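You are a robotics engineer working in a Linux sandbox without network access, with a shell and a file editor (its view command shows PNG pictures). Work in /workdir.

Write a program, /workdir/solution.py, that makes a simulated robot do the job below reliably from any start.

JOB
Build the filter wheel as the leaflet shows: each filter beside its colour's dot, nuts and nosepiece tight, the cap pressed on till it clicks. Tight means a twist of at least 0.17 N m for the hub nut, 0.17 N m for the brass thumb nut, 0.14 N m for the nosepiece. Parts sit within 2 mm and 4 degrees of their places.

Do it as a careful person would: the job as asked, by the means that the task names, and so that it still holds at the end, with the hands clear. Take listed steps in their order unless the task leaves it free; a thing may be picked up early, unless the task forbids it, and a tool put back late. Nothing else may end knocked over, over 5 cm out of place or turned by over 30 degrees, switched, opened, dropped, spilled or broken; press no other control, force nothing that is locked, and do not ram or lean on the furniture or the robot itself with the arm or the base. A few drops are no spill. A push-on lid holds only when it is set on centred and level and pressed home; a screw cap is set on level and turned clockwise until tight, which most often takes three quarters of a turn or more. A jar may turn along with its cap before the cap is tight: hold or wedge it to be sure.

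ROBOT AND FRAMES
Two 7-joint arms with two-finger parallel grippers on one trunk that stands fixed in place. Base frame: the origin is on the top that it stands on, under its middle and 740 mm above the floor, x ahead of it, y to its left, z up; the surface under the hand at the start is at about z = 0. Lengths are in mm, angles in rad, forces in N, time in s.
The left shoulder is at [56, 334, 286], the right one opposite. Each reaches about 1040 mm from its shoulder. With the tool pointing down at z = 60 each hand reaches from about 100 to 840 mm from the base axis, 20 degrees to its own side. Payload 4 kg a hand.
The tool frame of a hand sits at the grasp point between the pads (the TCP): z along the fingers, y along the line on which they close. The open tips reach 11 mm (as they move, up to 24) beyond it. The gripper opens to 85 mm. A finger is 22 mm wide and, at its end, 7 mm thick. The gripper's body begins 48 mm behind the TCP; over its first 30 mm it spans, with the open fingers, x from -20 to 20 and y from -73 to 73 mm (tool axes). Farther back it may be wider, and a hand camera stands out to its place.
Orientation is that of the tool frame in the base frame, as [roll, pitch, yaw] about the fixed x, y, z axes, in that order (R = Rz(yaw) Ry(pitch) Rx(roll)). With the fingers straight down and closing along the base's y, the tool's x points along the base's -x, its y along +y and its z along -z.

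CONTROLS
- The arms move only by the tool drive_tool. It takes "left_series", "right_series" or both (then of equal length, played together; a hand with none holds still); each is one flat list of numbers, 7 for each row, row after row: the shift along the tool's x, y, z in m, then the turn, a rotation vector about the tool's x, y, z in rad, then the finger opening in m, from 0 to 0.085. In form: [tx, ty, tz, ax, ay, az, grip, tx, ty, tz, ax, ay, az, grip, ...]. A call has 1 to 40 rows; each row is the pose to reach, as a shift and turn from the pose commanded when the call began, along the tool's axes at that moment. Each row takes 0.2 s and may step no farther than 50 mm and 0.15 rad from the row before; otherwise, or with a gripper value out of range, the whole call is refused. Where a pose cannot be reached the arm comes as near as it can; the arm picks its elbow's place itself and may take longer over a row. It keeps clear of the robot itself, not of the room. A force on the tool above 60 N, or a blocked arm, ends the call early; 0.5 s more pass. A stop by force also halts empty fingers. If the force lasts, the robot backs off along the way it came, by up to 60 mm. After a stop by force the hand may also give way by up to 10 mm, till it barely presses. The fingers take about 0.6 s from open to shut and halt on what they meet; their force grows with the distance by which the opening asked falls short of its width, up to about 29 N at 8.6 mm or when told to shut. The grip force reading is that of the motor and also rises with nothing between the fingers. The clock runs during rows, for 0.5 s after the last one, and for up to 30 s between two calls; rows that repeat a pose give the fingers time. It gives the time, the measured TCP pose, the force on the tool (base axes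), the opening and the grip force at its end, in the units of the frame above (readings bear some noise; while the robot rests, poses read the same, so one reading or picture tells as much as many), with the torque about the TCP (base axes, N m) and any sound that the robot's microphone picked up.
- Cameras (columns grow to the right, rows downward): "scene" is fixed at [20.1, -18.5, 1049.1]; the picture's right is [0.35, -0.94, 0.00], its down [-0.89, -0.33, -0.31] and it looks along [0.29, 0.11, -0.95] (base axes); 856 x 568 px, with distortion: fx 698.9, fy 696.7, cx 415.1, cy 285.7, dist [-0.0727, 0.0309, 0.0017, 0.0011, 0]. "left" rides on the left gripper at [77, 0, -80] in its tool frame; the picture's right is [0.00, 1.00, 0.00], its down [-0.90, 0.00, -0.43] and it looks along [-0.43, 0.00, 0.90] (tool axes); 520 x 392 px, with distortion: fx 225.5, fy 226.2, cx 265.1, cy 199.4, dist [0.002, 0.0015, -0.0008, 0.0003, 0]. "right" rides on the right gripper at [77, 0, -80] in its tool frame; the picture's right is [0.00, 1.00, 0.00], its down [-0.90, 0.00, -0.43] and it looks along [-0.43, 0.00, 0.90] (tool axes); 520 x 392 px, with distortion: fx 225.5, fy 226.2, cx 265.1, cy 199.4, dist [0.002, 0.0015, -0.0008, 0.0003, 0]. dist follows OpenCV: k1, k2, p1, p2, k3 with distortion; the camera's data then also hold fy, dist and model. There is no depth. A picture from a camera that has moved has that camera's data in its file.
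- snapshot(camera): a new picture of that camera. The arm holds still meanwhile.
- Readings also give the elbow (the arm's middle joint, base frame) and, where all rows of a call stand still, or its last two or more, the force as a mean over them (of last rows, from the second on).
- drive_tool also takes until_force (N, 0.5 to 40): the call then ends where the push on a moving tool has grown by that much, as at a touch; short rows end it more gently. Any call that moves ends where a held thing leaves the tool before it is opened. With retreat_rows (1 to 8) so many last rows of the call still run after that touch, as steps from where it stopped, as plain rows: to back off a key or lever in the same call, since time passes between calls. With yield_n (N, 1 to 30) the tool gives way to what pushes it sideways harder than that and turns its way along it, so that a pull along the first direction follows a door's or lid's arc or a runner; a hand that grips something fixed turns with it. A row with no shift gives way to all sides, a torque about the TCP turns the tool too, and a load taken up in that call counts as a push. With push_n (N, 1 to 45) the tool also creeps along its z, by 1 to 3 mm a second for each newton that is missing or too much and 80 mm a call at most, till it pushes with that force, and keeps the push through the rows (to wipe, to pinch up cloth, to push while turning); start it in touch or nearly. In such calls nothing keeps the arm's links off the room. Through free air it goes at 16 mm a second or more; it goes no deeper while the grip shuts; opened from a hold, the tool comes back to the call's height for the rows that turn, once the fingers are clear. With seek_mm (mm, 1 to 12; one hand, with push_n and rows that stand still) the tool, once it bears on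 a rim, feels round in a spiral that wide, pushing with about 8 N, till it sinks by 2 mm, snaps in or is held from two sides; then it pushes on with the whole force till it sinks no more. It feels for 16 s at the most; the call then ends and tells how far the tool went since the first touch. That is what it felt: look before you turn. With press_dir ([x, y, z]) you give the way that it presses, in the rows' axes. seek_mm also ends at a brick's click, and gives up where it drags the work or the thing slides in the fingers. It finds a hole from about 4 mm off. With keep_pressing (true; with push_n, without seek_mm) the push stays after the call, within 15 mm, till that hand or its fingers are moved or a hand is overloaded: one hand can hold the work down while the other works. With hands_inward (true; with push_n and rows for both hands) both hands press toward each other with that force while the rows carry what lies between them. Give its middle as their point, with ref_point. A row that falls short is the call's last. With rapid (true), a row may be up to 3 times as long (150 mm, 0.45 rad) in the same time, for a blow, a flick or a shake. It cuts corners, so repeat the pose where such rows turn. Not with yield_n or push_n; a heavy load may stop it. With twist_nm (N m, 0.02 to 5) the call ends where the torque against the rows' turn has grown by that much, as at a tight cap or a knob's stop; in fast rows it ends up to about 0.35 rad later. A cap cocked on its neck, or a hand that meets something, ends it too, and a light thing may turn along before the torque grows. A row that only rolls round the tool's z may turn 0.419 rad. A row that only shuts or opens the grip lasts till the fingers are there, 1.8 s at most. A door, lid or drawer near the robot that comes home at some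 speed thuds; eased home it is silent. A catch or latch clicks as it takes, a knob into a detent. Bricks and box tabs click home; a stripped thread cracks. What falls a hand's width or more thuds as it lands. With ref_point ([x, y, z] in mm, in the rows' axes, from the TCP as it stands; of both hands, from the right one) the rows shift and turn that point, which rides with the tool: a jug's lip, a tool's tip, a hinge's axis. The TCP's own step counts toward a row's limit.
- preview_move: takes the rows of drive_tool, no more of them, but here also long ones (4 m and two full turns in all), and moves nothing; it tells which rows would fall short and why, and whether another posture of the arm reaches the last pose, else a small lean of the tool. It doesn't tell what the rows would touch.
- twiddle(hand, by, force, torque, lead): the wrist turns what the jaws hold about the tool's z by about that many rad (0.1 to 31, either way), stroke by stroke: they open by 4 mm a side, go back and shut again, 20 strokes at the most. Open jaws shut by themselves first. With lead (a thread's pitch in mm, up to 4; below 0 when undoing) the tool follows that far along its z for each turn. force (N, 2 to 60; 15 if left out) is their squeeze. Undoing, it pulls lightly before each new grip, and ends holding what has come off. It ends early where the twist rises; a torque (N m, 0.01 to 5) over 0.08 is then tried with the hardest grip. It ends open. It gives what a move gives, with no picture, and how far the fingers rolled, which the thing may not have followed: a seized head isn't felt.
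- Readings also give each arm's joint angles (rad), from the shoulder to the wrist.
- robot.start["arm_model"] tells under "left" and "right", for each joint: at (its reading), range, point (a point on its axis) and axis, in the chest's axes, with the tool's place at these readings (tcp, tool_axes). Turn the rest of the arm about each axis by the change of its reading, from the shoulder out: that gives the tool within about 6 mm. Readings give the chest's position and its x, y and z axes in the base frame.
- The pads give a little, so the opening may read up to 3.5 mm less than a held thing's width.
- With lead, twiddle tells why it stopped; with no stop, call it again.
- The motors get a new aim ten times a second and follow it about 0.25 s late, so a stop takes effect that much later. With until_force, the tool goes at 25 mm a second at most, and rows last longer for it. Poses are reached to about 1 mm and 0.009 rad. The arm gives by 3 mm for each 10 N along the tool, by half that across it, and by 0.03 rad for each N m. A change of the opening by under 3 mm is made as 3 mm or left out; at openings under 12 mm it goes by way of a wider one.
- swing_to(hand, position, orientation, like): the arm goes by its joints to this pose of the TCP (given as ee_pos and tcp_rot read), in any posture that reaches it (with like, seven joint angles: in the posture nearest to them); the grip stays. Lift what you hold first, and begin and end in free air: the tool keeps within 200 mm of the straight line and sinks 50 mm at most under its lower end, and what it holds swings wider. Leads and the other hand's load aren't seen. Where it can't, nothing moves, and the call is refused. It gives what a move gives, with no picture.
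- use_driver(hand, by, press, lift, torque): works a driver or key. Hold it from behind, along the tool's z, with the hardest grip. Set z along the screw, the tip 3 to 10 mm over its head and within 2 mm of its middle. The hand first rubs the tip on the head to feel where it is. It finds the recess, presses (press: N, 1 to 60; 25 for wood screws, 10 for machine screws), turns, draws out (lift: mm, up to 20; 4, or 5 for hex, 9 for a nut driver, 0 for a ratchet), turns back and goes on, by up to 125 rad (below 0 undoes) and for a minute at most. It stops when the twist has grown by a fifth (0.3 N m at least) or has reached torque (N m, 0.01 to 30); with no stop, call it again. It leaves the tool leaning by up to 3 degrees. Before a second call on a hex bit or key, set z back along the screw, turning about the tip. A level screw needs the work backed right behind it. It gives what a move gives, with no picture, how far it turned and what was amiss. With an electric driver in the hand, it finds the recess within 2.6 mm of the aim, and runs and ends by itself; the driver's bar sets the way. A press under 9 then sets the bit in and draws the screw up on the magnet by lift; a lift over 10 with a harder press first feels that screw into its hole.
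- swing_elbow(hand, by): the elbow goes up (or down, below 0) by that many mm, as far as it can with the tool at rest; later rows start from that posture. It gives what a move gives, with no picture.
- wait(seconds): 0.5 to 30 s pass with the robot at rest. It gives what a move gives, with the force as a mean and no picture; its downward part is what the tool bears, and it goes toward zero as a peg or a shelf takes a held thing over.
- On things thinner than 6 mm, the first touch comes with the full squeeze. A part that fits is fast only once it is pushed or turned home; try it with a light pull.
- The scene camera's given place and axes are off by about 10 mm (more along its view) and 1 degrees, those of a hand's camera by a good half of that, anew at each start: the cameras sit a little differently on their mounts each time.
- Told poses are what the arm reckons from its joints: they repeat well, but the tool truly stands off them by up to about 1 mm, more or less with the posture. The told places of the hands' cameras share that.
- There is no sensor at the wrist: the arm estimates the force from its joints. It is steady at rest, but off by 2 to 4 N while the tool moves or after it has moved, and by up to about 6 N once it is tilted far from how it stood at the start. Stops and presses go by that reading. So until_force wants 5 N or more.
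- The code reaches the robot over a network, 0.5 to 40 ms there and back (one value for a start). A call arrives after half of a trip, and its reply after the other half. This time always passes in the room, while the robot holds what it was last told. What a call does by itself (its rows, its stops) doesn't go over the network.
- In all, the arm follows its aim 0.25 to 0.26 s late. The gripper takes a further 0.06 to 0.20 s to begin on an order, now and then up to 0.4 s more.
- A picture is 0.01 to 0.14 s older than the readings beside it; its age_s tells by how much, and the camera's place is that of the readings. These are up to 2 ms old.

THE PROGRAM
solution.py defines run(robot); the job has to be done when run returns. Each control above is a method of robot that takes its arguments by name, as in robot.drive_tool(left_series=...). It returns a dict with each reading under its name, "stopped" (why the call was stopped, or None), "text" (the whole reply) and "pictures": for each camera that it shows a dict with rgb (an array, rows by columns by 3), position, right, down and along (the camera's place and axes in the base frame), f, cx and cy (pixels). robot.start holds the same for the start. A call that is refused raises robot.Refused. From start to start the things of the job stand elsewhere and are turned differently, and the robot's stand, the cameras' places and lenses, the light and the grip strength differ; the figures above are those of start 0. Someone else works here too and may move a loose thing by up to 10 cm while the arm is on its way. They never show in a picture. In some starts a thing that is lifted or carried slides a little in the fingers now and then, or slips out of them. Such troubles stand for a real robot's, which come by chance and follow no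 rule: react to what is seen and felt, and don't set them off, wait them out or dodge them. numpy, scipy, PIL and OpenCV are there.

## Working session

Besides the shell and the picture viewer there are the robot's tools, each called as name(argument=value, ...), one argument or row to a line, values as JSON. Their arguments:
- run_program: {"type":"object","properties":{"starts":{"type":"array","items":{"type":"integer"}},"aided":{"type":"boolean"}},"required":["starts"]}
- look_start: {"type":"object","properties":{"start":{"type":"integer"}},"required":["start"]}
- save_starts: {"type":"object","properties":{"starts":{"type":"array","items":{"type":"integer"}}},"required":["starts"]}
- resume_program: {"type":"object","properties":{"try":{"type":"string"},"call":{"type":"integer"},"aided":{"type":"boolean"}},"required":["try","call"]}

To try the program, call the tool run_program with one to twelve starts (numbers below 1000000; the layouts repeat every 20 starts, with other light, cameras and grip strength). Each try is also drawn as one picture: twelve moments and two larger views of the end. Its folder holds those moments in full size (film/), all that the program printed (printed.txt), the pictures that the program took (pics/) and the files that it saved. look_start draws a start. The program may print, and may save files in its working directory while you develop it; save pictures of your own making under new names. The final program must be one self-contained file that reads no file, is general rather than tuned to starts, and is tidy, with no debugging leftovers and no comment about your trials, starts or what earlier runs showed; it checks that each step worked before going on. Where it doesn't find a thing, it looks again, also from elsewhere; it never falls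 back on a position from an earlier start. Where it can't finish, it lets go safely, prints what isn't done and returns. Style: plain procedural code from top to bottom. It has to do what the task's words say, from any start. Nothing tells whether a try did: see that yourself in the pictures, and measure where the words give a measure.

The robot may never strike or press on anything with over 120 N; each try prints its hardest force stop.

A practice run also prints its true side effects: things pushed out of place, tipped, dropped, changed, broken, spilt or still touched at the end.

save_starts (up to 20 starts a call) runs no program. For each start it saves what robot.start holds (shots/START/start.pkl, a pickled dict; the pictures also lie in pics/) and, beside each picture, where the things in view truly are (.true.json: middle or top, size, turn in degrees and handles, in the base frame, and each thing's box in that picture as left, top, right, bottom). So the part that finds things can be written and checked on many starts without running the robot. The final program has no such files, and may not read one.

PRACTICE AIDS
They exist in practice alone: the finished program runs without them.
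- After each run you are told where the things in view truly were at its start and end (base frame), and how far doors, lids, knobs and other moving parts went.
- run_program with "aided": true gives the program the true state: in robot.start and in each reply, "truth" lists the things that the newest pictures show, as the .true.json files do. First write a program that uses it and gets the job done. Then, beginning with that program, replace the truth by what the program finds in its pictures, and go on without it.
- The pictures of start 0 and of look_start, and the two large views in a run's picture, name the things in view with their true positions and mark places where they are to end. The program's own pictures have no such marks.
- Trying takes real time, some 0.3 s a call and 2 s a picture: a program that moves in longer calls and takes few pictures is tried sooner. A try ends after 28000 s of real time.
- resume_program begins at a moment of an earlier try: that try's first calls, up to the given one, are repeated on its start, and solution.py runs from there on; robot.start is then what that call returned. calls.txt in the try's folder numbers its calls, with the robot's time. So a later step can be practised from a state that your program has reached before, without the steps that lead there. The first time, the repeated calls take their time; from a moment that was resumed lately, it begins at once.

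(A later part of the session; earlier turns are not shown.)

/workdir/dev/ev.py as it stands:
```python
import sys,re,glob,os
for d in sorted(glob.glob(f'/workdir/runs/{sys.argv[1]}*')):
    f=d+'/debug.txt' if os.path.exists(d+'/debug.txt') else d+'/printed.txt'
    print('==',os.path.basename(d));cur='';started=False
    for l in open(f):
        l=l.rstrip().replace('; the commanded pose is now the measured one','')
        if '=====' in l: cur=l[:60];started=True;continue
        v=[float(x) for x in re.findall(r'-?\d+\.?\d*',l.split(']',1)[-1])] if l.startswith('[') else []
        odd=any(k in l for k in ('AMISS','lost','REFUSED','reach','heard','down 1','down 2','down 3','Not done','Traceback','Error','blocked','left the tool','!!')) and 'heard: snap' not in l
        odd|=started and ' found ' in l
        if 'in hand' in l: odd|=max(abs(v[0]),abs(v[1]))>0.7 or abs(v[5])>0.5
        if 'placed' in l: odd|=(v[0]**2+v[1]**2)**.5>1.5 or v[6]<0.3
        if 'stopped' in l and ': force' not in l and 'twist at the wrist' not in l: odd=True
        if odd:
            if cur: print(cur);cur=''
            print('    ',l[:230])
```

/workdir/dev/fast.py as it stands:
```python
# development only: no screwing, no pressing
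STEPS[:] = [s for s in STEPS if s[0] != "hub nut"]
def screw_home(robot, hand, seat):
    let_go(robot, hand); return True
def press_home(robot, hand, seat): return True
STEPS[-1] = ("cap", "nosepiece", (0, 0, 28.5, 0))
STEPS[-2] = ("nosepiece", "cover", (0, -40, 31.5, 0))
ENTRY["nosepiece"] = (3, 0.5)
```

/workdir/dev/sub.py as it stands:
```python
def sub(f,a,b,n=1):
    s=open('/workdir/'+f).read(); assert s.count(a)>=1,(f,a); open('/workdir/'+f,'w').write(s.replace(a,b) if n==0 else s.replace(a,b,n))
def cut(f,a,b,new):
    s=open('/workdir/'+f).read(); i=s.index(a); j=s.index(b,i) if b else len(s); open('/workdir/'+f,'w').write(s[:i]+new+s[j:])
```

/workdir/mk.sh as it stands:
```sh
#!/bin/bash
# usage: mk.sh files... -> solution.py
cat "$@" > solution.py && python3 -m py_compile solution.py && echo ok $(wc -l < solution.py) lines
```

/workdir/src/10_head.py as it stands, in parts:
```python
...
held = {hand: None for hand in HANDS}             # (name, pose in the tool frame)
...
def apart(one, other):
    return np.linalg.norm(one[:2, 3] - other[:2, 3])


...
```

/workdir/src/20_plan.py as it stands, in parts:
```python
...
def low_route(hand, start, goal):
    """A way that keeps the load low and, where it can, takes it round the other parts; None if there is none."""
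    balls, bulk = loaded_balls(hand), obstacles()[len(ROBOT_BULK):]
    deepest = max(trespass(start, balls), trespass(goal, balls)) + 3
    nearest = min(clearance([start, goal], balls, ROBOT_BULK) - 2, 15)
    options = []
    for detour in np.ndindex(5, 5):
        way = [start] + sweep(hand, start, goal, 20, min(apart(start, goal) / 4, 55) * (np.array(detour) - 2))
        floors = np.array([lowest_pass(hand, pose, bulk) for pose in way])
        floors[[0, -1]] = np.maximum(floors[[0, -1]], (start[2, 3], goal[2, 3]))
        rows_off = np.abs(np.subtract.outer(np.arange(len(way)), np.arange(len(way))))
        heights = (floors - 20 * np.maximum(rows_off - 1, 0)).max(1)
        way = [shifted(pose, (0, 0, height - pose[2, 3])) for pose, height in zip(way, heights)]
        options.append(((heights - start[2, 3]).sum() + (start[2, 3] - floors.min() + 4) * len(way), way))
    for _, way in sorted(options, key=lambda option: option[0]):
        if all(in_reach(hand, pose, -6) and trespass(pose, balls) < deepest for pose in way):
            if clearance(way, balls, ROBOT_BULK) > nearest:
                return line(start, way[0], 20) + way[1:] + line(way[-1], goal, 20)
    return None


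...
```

View /workdir/v/a.png

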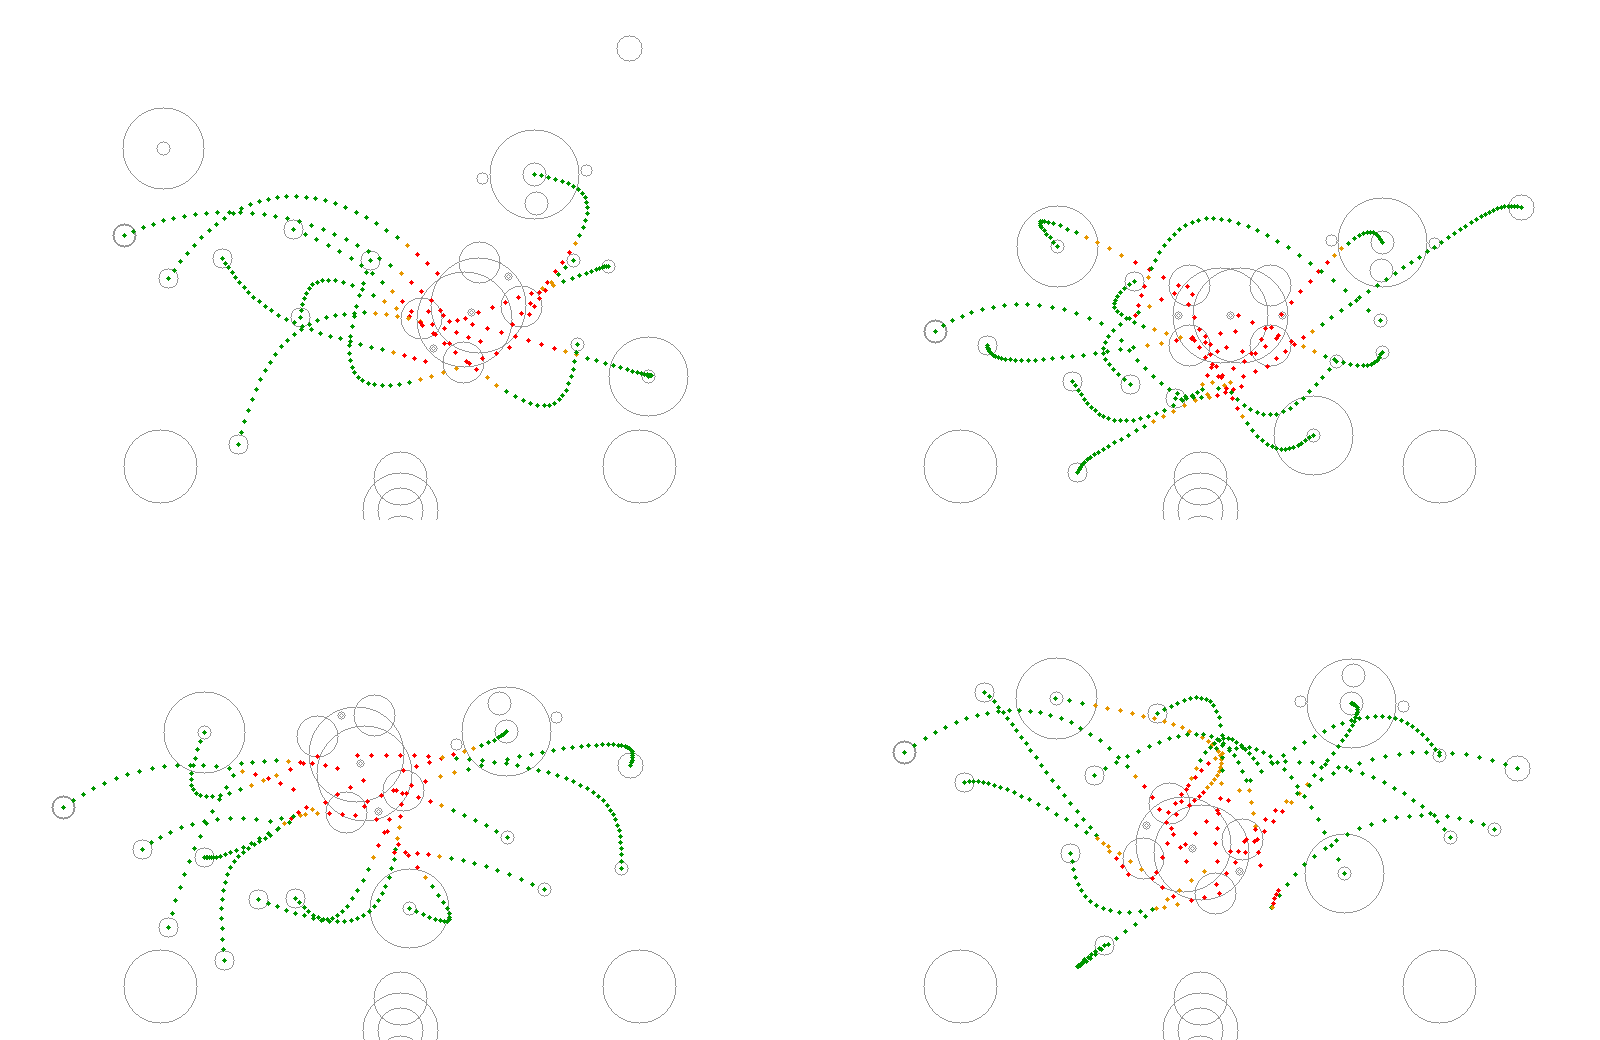

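```bash
cd /workdir && python3 - <<'EOF'
exec(open('/workdir/dev/sub.py').read())
sub('src/20_plan.py','''        options.append(((heights - start[2, 3]).sum() + (start[2, 3] - floors.min() + 4) * len(way), way))
''','''        steps = [apart(one, other) for one, other in zip(way, way[1:])]
        options.append((np.dot(steps, floors[1:] - start[2, 3] + max(start[2, 3] - floors.min(), 0) + 12), way))
''')
sub('src/20_plan.py','np.dot(steps, floors[1:] - start[2, 3] + max(start[2, 3] - floors.min(), 0) + 12)','np.dot(steps, [(pose @ held[hand][1])[2, 3] for pose in way[1:]])')
EOF
python3 dev/p2.py 4 9 8 12 && ./mk.sh src/[1-6]*.py dev/fast.py dev/rec.py
```

```text
4 carousel NONE, red 6/20, orange 16/27, yellow 23/39, purple 27/34, blue 18/37, green 8/22, keeper 8/28, hub 5/21, cover 7/26, thumb 3/11, thumb 6/20, nosepiece 28/44, cap NONE 2.1
9 carousel 11/26, red 17/28, orange 1/11, yellow 6/31, purple 7/18, blue 10/29, green 6/19, keeper 8/25, hub 3/21, cover 7/21, thumb 9/19, thumb 28/34, nosepiece 23/23, nosepiece 7/20, cap 28/37 2.4
8 carousel 9/23, red 20/20, red 4/9, orange 9/16, yellow 18/18, yellow 2/12, purple 8/22, blue 15/15, blue 3/14, green 14/28, keeper 6/23, hub 6/16, cover 4/16, thumb 14/20, thumb 20/34, nosepiece 27/33, cap 19/41 3.5
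12 carousel 4/33, red 13/24, orange 8/18, yellow 17/28, purple 9/24, blue 7/34, green 11/19, keeper 18/28, hub 26/26, hub 3/19, cover 11/28, thumb 16/33, thumb 27/27, thumb 2/8, nosepiece 22/37, cap 24/38 3.5
ok 1287 lines
```

run_program(
  starts=[27,32,33,35,36,37,38,39,40,42,45,51],
  aided=true,
)

```text
start 27: the program ran to its end; ended at 590 s after 389 calls; force stops 0; side effects: none; picture: runs/016_start27/film.png
truly, at the start (base frame, mm): drive base middle [414.0, -10.0, 31.0], turned -94.0 degrees; filter carousel middle [462.0, 191.0, 9.0], turned -69.0 degrees; red filter middle [237.0, 83.0, 8.0], turned 126.0 degrees; orange filter middle [304.0, 92.0, 8.0], turned -106.0 degrees; yellow filter middle [366.0, 307.0, 8.0], turned -113.0 degrees; green filter middle [320.0, 150.0, 8.0], turned -71.0 degrees; blue filter middle [194.0, 277.0, 8.0], turned 159.0 degrees; purple filter middle [174.0, 160.0, 8.0], turned 137.0 degrees; black keeper plate middle [83.0, -148.0, 7.0], turned 76.0 degrees; red wheel cover middle [480.0, -239.0, 24.0], turned -91.0 degrees; hub nut middle [325.0, -317.0, 6.0], turned 101.0 degrees; brass thumb nut middle [346.0, -222.0, 6.0], turned -76.0 degrees; brass thumb nut middle [302.0, -399.0, 6.0], turned 69.0 degrees; nosepiece middle [537.0, 377.0, 20.0], turned -138.0 degrees; yellow dust cap middle [409.0, -366.0, 7.0], turned 21.0 degrees; filter wheel leaflet middle [659.0, 0.0, 133.0], turned -90.0 degrees
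truly, at the end (base frame, mm): drive base middle [414.0, -10.0, 31.0], turned -94.0 degrees; red wheel cover middle [414.0, -10.0, 42.0], turned -94.0 degrees; hub nut middle [325.0, -317.0, 6.0], turned 101.0 degrees; brass thumb nut middle [419.0, 62.0, 58.0], turned -5.0 degrees; brass thumb nut middle [409.0, -82.0, 58.0], turned 169.0 degrees; nosepiece middle [374.0, -7.0, 69.0], turned 147.0 degrees; yellow dust cap middle [374.0, -7.0, 87.0], turned 68.0 degrees
cpu 43.0

start 32: the program ran to its end; ended at 696 s after 428 calls; force stops 0; side effects: none; picture: runs/016_start32/film.png
truly, at the start (base frame, mm): drive base middle [252.0, 10.0, 31.0], turned 64.0 degrees; filter carousel middle [460.0, 200.0, 9.0], turned -87.0 degrees; red filter middle [117.0, 133.0, 8.0], turned -9.0 degrees; orange filter middle [440.0, 59.0, 8.0], turned -28.0 degrees; yellow filter middle [469.0, 299.0, 8.0], turned 122.0 degrees; green filter middle [245.0, 180.0, 8.0], turned 71.0 degrees; blue filter middle [344.0, 327.0, 8.0], turned -85.0 degrees; purple filter middle [354.0, 147.0, 8.0], turned 68.0 degrees; black keeper plate middle [217.0, -201.0, 7.0], turned -142.0 degrees; red wheel cover middle [453.0, -211.0, 24.0], turned 87.0 degrees; hub nut middle [268.0, -348.0, 6.0], turned 13.0 degrees; brass thumb nut middle [381.0, -333.0, 6.0], turned -66.0 degrees; brass thumb nut middle [279.0, -409.0, 6.0], turned -101.0 degrees; nosepiece middle [386.0, 410.0, 20.0], turned 7.0 degrees; yellow dust cap middle [363.0, -441.0, 7.0], turned -66.0 degrees; filter wheel leaflet middle [655.0, -18.0, 133.0], turned -90.0 degrees
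truly, at the end (base frame, mm): drive base middle [252.0, 9.0, 31.0], turned 64.0 degrees; red filter middle [289.0, -8.0, 29.0], turned -20.0 degrees; black keeper plate middle [252.0, 10.0, 45.0], turned 64.0 degrees; red wheel cover middle [252.0, 10.0, 42.0], turned 64.0 degrees; hub nut middle [268.0, -348.0, 6.0], turned 13.0 degrees; brass thumb nut middle [284.0, 74.0, 58.0], turned -12.0 degrees; brass thumb nut middle [221.0, -55.0, 58.0], turned -11.0 degrees; nosepiece middle [288.0, -8.0, 69.0], turned -59.0 degrees; yellow dust cap middle [288.0, -8.0, 87.0], turned -47.0 degrees
cpu 46.9

start 33: the program ran to its end; ended at 520 s after 339 calls; force stops 0; side effects: none; picture: runs/016_start33/film.png
truly, at the start (base frame, mm): drive base middle [337.0, 84.0, 31.0], turned -83.0 degrees; filter carousel middle [411.0, 313.0, 9.0], turned -70.0 degrees; red filter middle [160.0, 238.0, 8.0], turned 57.0 degrees; orange filter middle [210.0, 167.0, 8.0], turned -96.0 degrees; yellow filter middle [229.0, 425.0, 8.0], turned -133.0 degrees; green filter middle [299.0, 231.0, 8.0], turned -52.0 degrees; blue filter middle [165.0, 323.0, 8.0], turned 108.0 degrees; purple filter middle [274.0, 317.0, 8.0], turned -116.0 degrees; black keeper plate middle [165.0, 20.0, 7.0], turned 175.0 degrees; red wheel cover middle [392.0, -115.0, 24.0], turned -82.0 degrees; hub nut middle [238.0, -156.0, 6.0], turned -116.0 degrees; brass thumb nut middle [353.0, -235.0, 6.0], turned -116.0 degrees; brass thumb nut middle [460.0, -318.0, 6.0], turned 135.0 degrees; nosepiece middle [510.0, 429.0, 20.0], turned -70.0 degrees; yellow dust cap middle [451.0, -246.0, 7.0], turned -17.0 degrees; filter wheel leaflet middle [600.0, 34.0, 133.0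], turned -89.0 degrees
truly, at the end (base frame, mm): drive base middle [337.0, 84.0, 31.0], turned -84.0 degrees; red filter middle [297.0, 80.0, 31.0], turned 63.0 degrees; black keeper plate middle [337.0, 84.0, 45.0], turned -83.0 degrees; red wheel cover middle [337.0, 84.0, 42.0], turned -83.0 degrees; hub nut middle [238.0, -156.0, 6.0], turned -116.0 degrees; brass thumb nut middle [345.0, 13.0, 58.0], turned -32.0 degrees; brass thumb nut middle [329.0, 156.0, 58.0], turned -174.0 degrees; nosepiece middle [298.0, 79.0, 69.0], turned -94.0 degrees; yellow dust cap middle [298.0, 79.0, 87.0], turned 20.0 degrees
cpu 42.3

start 35: the program ran to its end; ended at 613 s after 387 calls; force stops 0; side effects: none; picture: runs/016_start35/film.png
truly, at the start (base frame, mm): drive base middle [398.0, 25.0, 31.0], turned -176.0 degrees; filter carousel middle [413.0, 244.0, 9.0], turned -66.0 degrees; orange filter middle [305.0, 174.0, 8.0], turned -91.0 degrees; yellow filter middle [283.0, 363.0, 8.0], turned -37.0 degrees; green filter middle [251.0, 56.0, 8.0], turned 112.0 degrees; blue filter middle [283.0, 421.0, 8.0], turned -79.0 degrees; purple filter middle [207.0, 253.0, 8.0], turned -85.0 degrees; black keeper plate middle [138.0, 34.0, 7.0], turned 151.0 degrees; red wheel cover middle [405.0, -207.0, 24.0], turned -82.0 degrees; brass thumb nut middle [220.0, -163.0, 6.0], turned -56.0 degrees; brass thumb nut middle [295.0, -408.0, 6.0], turned -152.0 degrees; nosepiece middle [429.0, 395.0, 20.0], turned -56.0 degrees; yellow dust cap middle [387.0, -384.0, 7.0], turned 1.0 degrees; filter wheel leaflet middle [603.0, 57.0, 133.0], turned -90.0 degrees
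truly, at the end (base frame, mm): drive base middle [398.0, 25.0, 31.0], turned -175.0 degrees; red filter middle [395.0, 66.0, 29.0], turned 148.0 degrees; black keeper plate middle [398.0, 25.0, 45.0], turned -176.0 degrees; red wheel cover middle [399.0, 25.0, 42.0], turned -175.0 degrees; brass thumb nut middle [327.0, 20.0, 58.0], turned 23.0 degrees; brass thumb nut middle [470.0, 31.0, 58.0], turned -28.0 degrees; nosepiece middle [395.0, 65.0, 69.0], turned -142.0 degrees; yellow dust cap middle [396.0, 65.0, 87.0], turned 65.0 degrees
cpu 46.9

start 36: the program ran to its end; ended at 535 s after 342 calls; force stops 0; side effects: none; picture: runs/016_start36/film.png
truly, at the start (base frame, mm): drive base middle [245.0, 9.0, 31.0], turned 164.0 degrees; filter carousel middle [454.0, 194.0, 9.0], turned -87.0 degrees; red filter middle [242.0, 218.0, 8.0], turned -100.0 degrees; orange filter middle [294.0, 188.0, 8.0], turned 72.0 degrees; yellow filter middle [379.0, 352.0, 8.0], turned 61.0 degrees; green filter middle [234.0, 144.0, 8.0], turned 35.0 degrees; blue filter middle [242.0, 271.0, 8.0], turned 173.0 degrees; purple filter middle [360.0, 205.0, 8.0], turned -73.0 degrees; black keeper plate middle [269.0, -175.0, 7.0], turned -84.0 degrees; red wheel cover middle [460.0, -21.0, 24.0], turned 81.0 degrees; hub nut middle [162.0, -249.0, 6.0], turned -117.0 degrees; brass thumb nut middle [364.0, -197.0, 6.0], turned 109.0 degrees; brass thumb nut middle [286.0, -367.0, 6.0], turned 22.0 degrees; nosepiece middle [498.0, 315.0, 20.0], turned 133.0 degrees; yellow dust cap middle [402.0, -309.0, 7.0], turned -34.0 degrees; filter wheel leaflet middle [649.0, 67.0, 133.0], turned -89.0 degrees
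truly, at the end (base frame, mm): drive base middle [245.0, 9.0, 31.0], turned 164.0 degrees; red filter middle [256.0, 48.0, 29.0], turned -147.0 degrees; black keeper plate middle [245.0, 9.0, 45.0], turned 164.0 degrees; red wheel cover middle [245.0, 9.0, 42.0], turned 164.0 degrees; hub nut middle [162.0, -249.0, 6.0], turned -117.0 degrees; brass thumb nut middle [176.0, 29.0, 58.0], turned 150.0 degrees; brass thumb nut middle [314.0, -12.0, 58.0], turned 95.0 degrees; nosepiece middle [256.0, 47.0, 69.0], turned 103.0 degrees; yellow dust cap middle [256.0, 47.0, 87.0], turned 25.0 degrees
cpu 42.5

start 37: the program ran to its end; ended at 529 s after 341 calls; force stops 0; side effects: none; picture: runs/016_start37/film.png
truly, at the start (base frame, mm): drive base middle [378.0, -53.0, 31.0], turned -54.0 degrees; filter carousel middle [408.0, 143.0, 9.0], turned -73.0 degrees; red filter middle [197.0, 188.0, 8.0], turned -83.0 degrees; orange filter middle [221.0, -49.0, 8.0], turned 0.0 degrees; yellow filter middle [410.0, 258.0, 8.0], turned 98.0 degrees; green filter middle [192.0, 129.0, 8.0], turned 39.0 degrees; blue filter middle [273.0, 343.0, 8.0], turned 150.0 degrees; purple filter middle [291.0, 185.0, 8.0], turned -115.0 degrees; black keeper plate middle [115.0, -23.0, 7.0], turned -179.0 degrees; red wheel cover middle [398.0, -263.0, 24.0], turned -94.0 degrees; hub nut middle [252.0, -386.0, 6.0], turned 79.0 degrees; brass thumb nut middle [295.0, -243.0, 6.0], turned -75.0 degrees; brass thumb nut middle [299.0, -431.0, 6.0], turned -79.0 degrees; nosepiece middle [497.0, 290.0, 20.0], turned 58.0 degrees; yellow dust cap middle [492.0, -393.0, 7.0], turned 9.0 degrees; filter wheel leaflet middle [609.0, -50.0, 133.0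], turned -90.0 degrees
truly, at the end (base frame, mm): drive base middle [378.0, -53.0, 31.0], turned -54.0 degrees; red filter middle [346.0, -77.0, 29.0], turned -123.0 degrees; black keeper plate middle [378.0, -53.0, 45.0], turned -54.0 degrees; red wheel cover middle [378.0, -54.0, 42.0], turned -54.0 degrees; hub nut middle [252.0, -386.0, 6.0], turned 79.0 degrees; brass thumb nut middle [420.0, -111.0, 58.0], turned -55.0 degrees; brass thumb nut middle [336.0, 6.0, 58.0], turned 59.0 degrees; nosepiece middle [345.0, -77.0, 69.0], turned 50.0 degrees; yellow dust cap middle [345.0, -77.0, 87.0], turned 46.0 degrees
cpu 41.7

start 38: the program ran to its end; ended at 517 s after 335 calls; force stops 0; side effects: none; picture: runs/016_start38/film.png
truly, at the start (base frame, mm): drive base middle [336.0, -9.0, 31.0], turned 171.0 degrees; filter carousel middle [419.0, 201.0, 9.0], turned -119.0 degrees; red filter middle [270.0, 282.0, 8.0], turned 135.0 degrees; orange filter middle [201.0, 70.0, 8.0], turned -75.0 degrees; yellow filter middle [452.0, 356.0, 8.0], turned 50.0 degrees; blue filter middle [176.0, 321.0, 8.0], turned -78.0 degrees; purple filter middle [240.0, 158.0, 8.0], turned -103.0 degrees; black keeper plate middle [196.0, -190.0, 7.0], turned 18.0 degrees; red wheel cover middle [419.0, -231.0, 24.0], turned -89.0 degrees; hub nut middle [307.0, -228.0, 6.0], turned -105.0 degrees; brass thumb nut middle [311.0, -289.0, 6.0], turned 115.0 degrees; brass thumb nut middle [334.0, -398.0, 6.0], turned 125.0 degrees; nosepiece middle [356.0, 426.0, 20.0], turned -113.0 degrees; yellow dust cap middle [414.0, -452.0, 7.0], turned 27.0 degrees; filter wheel leaflet middle [609.0, 0.0, 133.0], turned -90.0 degrees
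truly, at the end (base frame, mm): drive base middle [336.0, -9.0, 31.0], turned 171.0 degrees; red filter middle [343.0, 31.0, 29.0], turned 111.0 degrees; black keeper plate middle [336.0, -9.0, 45.0], turned 171.0 degrees; red wheel cover middle [337.0, -9.0, 42.0], turned 171.0 degrees; hub nut middle [307.0, -228.0, 6.0], turned -105.0 degrees; brass thumb nut middle [407.0, -20.0, 58.0], turned 106.0 degrees; brass thumb nut middle [265.0, 2.0, 58.0], turned 130.0 degrees; nosepiece middle [343.0, 30.0, 69.0], turned 148.0 degrees; yellow dust cap middle [343.0, 30.0, 87.0], turned 32.0 degrees
cpu 41.7

start 39: the program ran to its end; ended at 496 s after 318 calls; force stops 0; side effects: none; picture: runs/016_start39/film.png
truly, at the start (base frame, mm): drive base middle [307.0, 57.0, 31.0], turned 23.0 degrees; filter carousel middle [471.0, 246.0, 9.0], turned -74.0 degrees; red filter middle [153.0, 214.0, 8.0], turned 179.0 degrees; orange filter middle [335.0, 202.0, 8.0], turned -147.0 degrees; yellow filter middle [477.0, 354.0, 8.0], turned 79.0 degrees; green filter middle [231.0, 208.0, 8.0], turned -54.0 degrees; blue filter middle [345.0, 373.0, 8.0], turned 122.0 degrees; purple filter middle [320.0, 257.0, 8.0], turned -131.0 degrees; black keeper plate middle [201.0, -143.0, 7.0], turned 105.0 degrees; red wheel cover middle [433.0, -144.0, 24.0], turned -91.0 degrees; hub nut middle [237.0, -333.0, 6.0], turned -124.0 degrees; brass thumb nut middle [338.0, -292.0, 6.0], turned -68.0 degrees; brass thumb nut middle [312.0, -344.0, 6.0], turned -104.0 degrees; nosepiece middle [384.0, 436.0, 20.0], turned 14.0 degrees; yellow dust cap middle [488.0, -341.0, 7.0], turned 48.0 degrees; filter wheel leaflet middle [659.0, 50.0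, 133.0], turned -90.0 degrees
truly, at the end (base frame, mm): drive base middle [307.0, 57.0, 31.0], turned 24.0 degrees; red filter middle [323.0, 20.0, 29.0], turned 172.0 degrees; black keeper plate middle [307.0, 57.0, 45.0], turned 23.0 degrees; red wheel cover middle [307.0, 56.0, 42.0], turned 24.0 degrees; hub nut middle [237.0, -333.0, 6.0], turned -124.0 degrees; brass thumb nut middle [373.0, 86.0, 58.0], turned -76.0 degrees; brass thumb nut middle [241.0, 28.0, 58.0], turned -80.0 degrees; nosepiece middle [323.0, 20.0, 69.0], turned -68.0 degrees; yellow dust cap middle [323.0, 20.0, 87.0], turned 27.0 degrees
cpu 41.0

start 40: the program ran to its end; ended at 535 s after 336 calls; force stops 0; side effects: none; picture: runs/016_start40/film.png
truly, at the start (base frame, mm): drive base middle [413.0, 75.0, 31.0], turned 7.0 degrees; filter carousel middle [448.0, 281.0, 9.0], turned -66.0 degrees; orange filter middle [331.0, 207.0, 8.0], turned 75.0 degrees; yellow filter middle [300.0, 408.0, 8.0], turned -97.0 degrees; green filter middle [216.0, 222.0, 8.0], turned -153.0 degrees; blue filter middle [234.0, 335.0, 8.0], turned 31.0 degrees; purple filter middle [301.0, 275.0, 8.0], turned 107.0 degrees; black keeper plate middle [228.0, -321.0, 7.0], turned 101.0 degrees; red wheel cover middle [455.0, -144.0, 24.0], turned -87.0 degrees; brass thumb nut middle [317.0, -146.0, 6.0], turned -57.0 degrees; brass thumb nut middle [360.0, -243.0, 6.0], turned 9.0 degrees; nosepiece middle [403.0, 454.0, 20.0], turned 169.0 degrees; yellow dust cap middle [348.0, -317.0, 7.0], turned -149.0 degrees; filter wheel leaflet middle [652.0, 76.0, 133.0], turned -88.0 degrees
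truly, at the end (base frame, mm): drive base middle [413.0, 75.0, 31.0], turned 7.0 degrees; red filter middle [418.0, 35.0, 29.0], turned 85.0 degrees; black keeper plate middle [413.0, 75.0, 45.0], turned 7.0 degrees; red wheel cover middle [413.0, 75.0, 42.0], turned 7.0 degrees; hub nut middle [169.0, -148.0, 6.0], turned -63.0 degrees; brass thumb nut middle [484.0, 84.0, 58.0], turned -66.0 degrees; brass thumb nut middle [341.0, 66.0, 58.0], turned -13.0 degrees; nosepiece middle [417.0, 36.0, 69.0], turned 86.0 degrees; yellow dust cap middle [418.0, 36.0, 87.0], turned -97.0 degrees
cpu 42.0

start 42: the program ran to its end; ended at 554 s after 351 calls; force stops 0; side effects: none; picture: runs/016_start42/film.png
truly, at the start (base frame, mm): drive base middle [410.0, 36.0, 31.0], turned 3.0 degrees; filter carousel middle [429.0, 207.0, 9.0], turned -5.0 degrees; red filter middle [120.0, 139.0, 8.0], turned -117.0 degrees; orange filter middle [162.0, 1.0, 8.0], turned -85.0 degrees; yellow filter middle [182.0, 225.0, 8.0], turned -5.0 degrees; green filter middle [218.0, 142.0, 8.0], turned -82.0 degrees; blue filter middle [264.0, 261.0, 8.0], turned -154.0 degrees; purple filter middle [334.0, 175.0, 8.0], turned -92.0 degrees; black keeper plate middle [205.0, -180.0, 7.0], turned 43.0 degrees; red wheel cover middle [404.0, -190.0, 24.0], turned -99.0 degrees; hub nut middle [320.0, -353.0, 6.0], turned -109.0 degrees; brass thumb nut middle [178.0, -290.0, 6.0], turned 73.0 degrees; brass thumb nut middle [228.0, -469.0, 6.0], turned -98.0 degrees; nosepiece middle [407.0, 377.0, 20.0], turned 150.0 degrees; yellow dust cap middle [502.0, -352.0, 7.0], turned 71.0 degrees; filter wheel leaflet middle [609.0, 0.0, 133.0], turned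 -90.0 degrees
truly, at the end (base frame, mm): drive base middle [410.0, 36.0, 31.0], turned 3.0 degrees; filter carousel middle [411.0, 36.0, 29.0], turned -5.0 degrees; red filter middle [407.0, -3.0, 30.0], turned -152.0 degrees; black keeper plate middle [410.0, 36.0, 45.0], turned 3.0 degrees; red wheel cover middle [410.0, 37.0, 42.0], turned 3.0 degrees; hub nut middle [320.0, -353.0, 6.0], turned -109.0 degrees; brass thumb nut middle [482.0, 40.0, 58.0], turned 61.0 degrees; brass thumb nut middle [338.0, 33.0, 58.0], turned -125.0 degrees; nosepiece middle [412.0, -3.0, 69.0], turned 78.0 degrees; yellow dust cap middle [413.0, -3.0, 87.0], turned 118.0 degrees
cpu 42.8

start 45: the program ran to its end; ended at 558 s after 351 calls; force stops 0; side effects: none; picture: runs/016_start45/film.png
truly, at the start (base frame, mm): drive base middle [217.0, -100.0, 31.0], turned -114.0 degrees; filter carousel middle [449.0, 51.0, 9.0], turned 169.0 degrees; red filter middle [222.0, 94.0, 8.0], turned 72.0 degrees; orange filter middle [277.0, 53.0, 8.0], turned -166.0 degrees; yellow filter middle [291.0, 107.0, 8.0], turned 139.0 degrees; green filter middle [349.0, 21.0, 8.0], turned 72.0 degrees; blue filter middle [142.0, 242.0, 8.0], turned -5.0 degrees; purple filter middle [263.0, 181.0, 8.0], turned -18.0 degrees; black keeper plate middle [209.0, -283.0, 7.0], turned 100.0 degrees; red wheel cover middle [431.0, -179.0, 24.0], turned 139.0 degrees; hub nut middle [320.0, -384.0, 6.0], turned 105.0 degrees; brass thumb nut middle [448.0, -331.0, 6.0], turned 134.0 degrees; brass thumb nut middle [382.0, -360.0, 6.0], turned -104.0 degrees; nosepiece middle [480.0, 171.0, 20.0], turned 118.0 degrees; yellow dust cap middle [548.0, -396.0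, 7.0], turned -121.0 degrees; filter wheel leaflet middle [655.0, -112.0, 133.0], turned -90.0 degrees
truly, at the end (base frame, mm): drive base middle [217.0, -100.0, 31.0], turned -114.0 degrees; red filter middle [180.0, -84.0, 29.0], turned 48.0 degrees; black keeper plate middle [217.0, -100.0, 45.0], turned -114.0 degrees; red wheel cover middle [217.0, -101.0, 42.0], turned -114.0 degrees; hub nut middle [320.0, -384.0, 6.0], turned 105.0 degrees; brass thumb nut middle [246.0, -34.0, 58.0], turned -144.0 degrees; brass thumb nut middle [188.0, -166.0, 58.0], turned -127.0 degrees; nosepiece middle [181.0, -84.0, 69.0], turned 109.0 degrees; yellow dust cap middle [181.0, -85.0, 87.0], turned -38.0 degrees
cpu 42.3

start 51: the program ran to its end; ended at 554 s after 345 calls; force stops 0; side effects: none; picture: runs/016_start51/film.png
truly, at the start (base frame, mm): drive base middle [223.0, 115.0, 31.0], turned 164.0 degrees; filter carousel middle [486.0, 529.0, 9.0], turned 7.0 degrees; red filter middle [451.0, 336.0, 8.0], turned -11.0 degrees; orange filter middle [458.0, 215.0, 8.0], turned 31.0 degrees; yellow filter middle [258.0, 327.0, 8.0], turned -135.0 degrees; green filter middle [261.0, 264.0, 8.0], turned -115.0 degrees; blue filter middle [318.0, 318.0, 8.0], turned -8.0 degrees; purple filter middle [520.0, 301.0, 8.0], turned 21.0 degrees; black keeper plate middle [308.0, -82.0, 7.0], turned -119.0 degrees; red wheel cover middle [471.0, 44.0, 24.0], turned 93.0 degrees; brass thumb nut middle [287.0, -252.0, 6.0], turned -166.0 degrees; brass thumb nut middle [424.0, -332.0, 6.0], turned -86.0 degrees; nosepiece middle [570.0, 388.0, 20.0], turned 131.0 degrees; yellow dust cap middle [450.0, -161.0, 7.0], turned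 99.0 degrees; filter wheel leaflet middle [659.0, 100.0, 133.0], turned -90.0 degrees
truly, at the end (base frame, mm): drive base middle [223.0, 115.0, 31.0], turned 163.0 degrees; red filter middle [235.0, 153.0, 29.0], turned -73.0 degrees; black keeper plate middle [223.0, 115.0, 45.0], turned 163.0 degrees; red wheel cover middle [223.0, 116.0, 42.0], turned 163.0 degrees; hub nut middle [126.0, -172.0, 6.0], turned -174.0 degrees; brass thumb nut middle [292.0, 94.0, 58.0], turned -107.0 degrees; brass thumb nut middle [154.0, 135.0, 58.0], turned -10.0 degrees; nosepiece middle [235.0, 154.0, 69.0], turned 26.0 degrees; yellow dust cap middle [235.0, 154.0, 87.0], turned 142.0 degrees
cpu 41.5
```

```bash
cd /workdir; python3 dev/ev.py 016 | cut -c1-190
```

```text
== 016_start27
[191] ===== keeper left 3.19 lean 0.0 twist -1.33 spot None
     [212]  placed keeper [ 0.62 -0.06 -0.35  0.    0.   -0.07] 0.29
[212] ===== cover right 1.93 lean 0.0 twist 0.29 spot None
     [225]    in hand [-0.04  0.17  0.   -0.    0.   -4.64] 0.34 34.0
     [225]  AMISS
[249] ===== thumb nut right 2.32 lean 0.0 twist 0.15 spot No
     [259]    in hand [ 1.88  0.85  0.   -0.    0.   -0.  ] 0.77 21.2
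     [259]  AMISS
[304] ===== nosepiece left 1.07 lean 0.0 twist 0.96 spot Non
     [318]    in hand [ 0.44  1.4   0.    0.   -0.   -0.  ] 0.84 30.8
     [318]  AMISS
[322] ===== nosepiece left 0.75 lean 0.0 twist 0.0 spot None
     [326] found nosepiece [269.64   0.71   0.     0.     0.     0.  ] 0.92
[326] ===== nosepiece left 0.76 lean 0.0 twist -0.04 spot No
     [330] found nosepiece [269.75   0.68   0.     0.     0.     0.  ] 0.92
[349] ===== cap right 1.54 lean 0.0 twist -0.17 spot None
     [360]    in hand [-1.91  0.5   0.    0.   -0.   -0.  ] 0.48 37.6
     [360]  AMISS
        #361 drive_tool t=548.4 stopped in row 9 (right hand): the held thing left the tool
     [365] found cap [300.36 -38.54   0.     0.     0.     0.  ] 0.93
== 016_start32
[84] ===== orange filter left 3.87 lean 0.0 twist 0.11 spot 
     [97]    in hand [ 2.15 -1.52 -0.    0.    0.    0.  ] 0.49 27.8
     [97]  AMISS
[185] ===== green filter right 4.49 lean 0.0 twist 0.08 spot
     [190]  lost at look2
     [193] found green filter [207.56 231.62   0.     0.     0.     0.  ] 0.92
[216] ===== keeper left 4.2 lean 0.0 twist 1.43 spot None
     [242]  placed keeper [-0.04 -0.18 -0.21  0.    0.    0.03] 0.29
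[266] ===== thumb nut right 1.85 lean 0.0 twist -0.01 spot N
        #275 drive_tool t=461.5 stopped in row 6 (right hand): the held thing left the tool
     [275]  AMISS
[279] ===== thumb nut right 6.36 lean 0.1 twist -0.17 spot [
     [281] found thumb nut [ 369.69 -279.87    0.      0.      0.      0.  ] 0.9
[311] ===== thumb nut right 2.04 lean 0.0 twist 0.03 spot No
        #319 drive_tool t=529.7 stopped in row 3 (right hand): the held thing left the tool
     [321]  AMISS
     [342] found thumb nut [350.37 138.25   0.     0.     0.     0.  ] 0.93
[366] ===== nosepiece left 0.53 lean 0.0 twist 0.04 spot Non
        #376 drive_tool t=620.2 stopped in row 8 (left hand): the held thing left the tool
     [376]  AMISS
     [382] found nosepiece [357.3 361.    0.    0.    0.    0. ] 0.88
== 016_start33
== 016_start35
[84] ===== red filter right 6.48 lean 0.0 twist -1.44 spot N
     [90]  lost at look2
     [93] found red filter [163.99 176.45   0.     0.     0.     0.  ] 0.92
[93] ===== red filter right 4.47 lean 0.0 twist -0.06 spot N
     [109]  down 1 [   0.03   -0.61   -0.68    0.2     0.08 -119.95] [0.7, -1.2, -0.8]
[134] ===== yellow filter left 8.29 lean 0.1 twist 0.59 spot
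        #143 drive_tool t=268.7 stopped in row 34 (left hand): the held thing left the tool
     [148] found yellow filter [267.59  -4.95   0.     0.     0.     0.  ] 0.92
== 016_start36
[84] ===== orange filter left 4.19 lean 0.0 twist 0.04 spot 
     [89]  lost at look2
     [91] found orange filter [309.19 279.03   0.     0.     0.     0.  ] 0.92
[196] ===== keeper right 2.72 lean 0.0 twist 1.28 spot None
     [221]  placed keeper [-0.29 -0.   -1.23  0.    0.    0.12] 0.29
[240] ===== thumb nut right 2.87 lean 0.0 twist 0.1 spot Non
     [258]  down 1 [  -0.26    0.67   10.09    0.11   -0.2  -120.73] [0.7, -0.9, 0.2]
        #259 drive_tool t=415.2 the right tool went since the first touch: [2.8, -1.9, -5.2] | stopped in row 2 (right hand): it sank and bears again, or is held from two sides
     [259]  down 2 [  -3.34    1.49    4.89    0.33   -0.8  -120.85] [0.3, 0.6, 1.0]
     [264]  placed thumb nut [-3.37  1.57  4.12  0.    0.   -0.  ] 0.85
== 016_start37
[210] ===== keeper left 2.64 lean 0.0 twist -1.07 spot None
     [231]  placed keeper [ 0.66  0.33 -0.63  0.    0.    0.06] 0.28
== 016_start38
[120] ===== purple filter left 3.86 lean 0.0 twist -0.01 spo
     [130]    in hand [ 1.88 -1.82  0.    0.    0.    0.  ] 0.39 27.5
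     [130]  AMISS
== 016_start39
== 016_start40
[40] ===== carousel left 2.22 lean 0.0 twist -0.49 spot None
     [44]  lost at look2
     [46] found carousel [411.01 349.02   0.     0.     0.   -65.45] 0.94
[69] ===== red filter right 6.47 lean 0.0 twist -0.97 spot N
        #73 drive_tool t=154.7 right hand out of reach, approached as far as the arm can: row 5 (row 5: the arm would meet the robot's body; short by 12.0 mm and 0.0 rad)
[73] ===== red filter right 7.97 lean 0.0 twist 1.91 spot No
        #81 drive_tool t=168.8 right hand out of reach, approached as far as the arm can: row 4 (row 4: the arm would meet the robot's body; short by 4.0 mm and 0.0 rad)
[124] ===== yellow filter left 3.97 lean 0.0 twist -0.03 spo
     [146]  placed yellow filter [-0.6   1.41 -0.45  0.    0.    0.  ] 0.96
[146] ===== purple filter left 3.91 lean 0.0 twist -0.02 spo
     [165]  placed purple filter [-1.57 -0.03  0.32  0.    0.   -0.  ] 0.71
[207] ===== keeper left 6.23 lean 0.0 twist 1.26 spot None
     [229]  placed keeper [ 0.79 -0.1  -0.68  0.    0.   -0.11] 0.28
== 016_start42
[190] ===== keeper left 2.3 lean 0.0 twist 0.73 spot None
        #198 drive_tool t=321.0 stopped in row 3 (left hand): the held thing left the tool
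     [200]  AMISS
     [205] found keeper [ 202.87 -179.77    0.      0.      0.     41.53] 0.94
== 016_start45
[105] ===== yellow filter left 4.13 lean 0.0 twist -0.0 spot
     [110]  lost at look2
     [112] found yellow filter [323.49 155.21   0.     0.     0.     0.  ] 0.92
[156] ===== blue filter right 6.27 lean 0.0 twist -0.38 spot
        #161 drive_tool t=272.3 right hand out of reach, approached as far as the arm can: row 3 (row 3: the arm would meet the robot's body; short by 4.0 mm and 0.0 rad)
[161] ===== blue filter right 9.2 lean 0.0 twist 2.24 spot N
        #166 drive_tool t=281.4 right hand out of reach, approached as far as the arm can: row 3 (row 3: the arm would meet the robot's body; short by 13.0 mm and 0.0 rad)
== 016_start51
[40] ===== carousel left 2.34 lean 0.0 twist 1.0 spot None
     [54]    in hand [-0.4   1.43  0.    0.    0.   -0.88] 0.18 21.3
     [54]  AMISS
[189] ===== green filter right 7.09 lean 0.0 twist 0.06 spot
     [213]  placed green filter [-1.08 -1.32 -0.76  0.    0.    0.  ] 0.83
[256] ===== thumb nut right 2.86 lean 0.0 twist -0.01 spot N
     [272]  down 1 [  0.6   -0.43   5.64   0.11  -0.06 -90.41] [-0.3, -1.1, 1.3]
```

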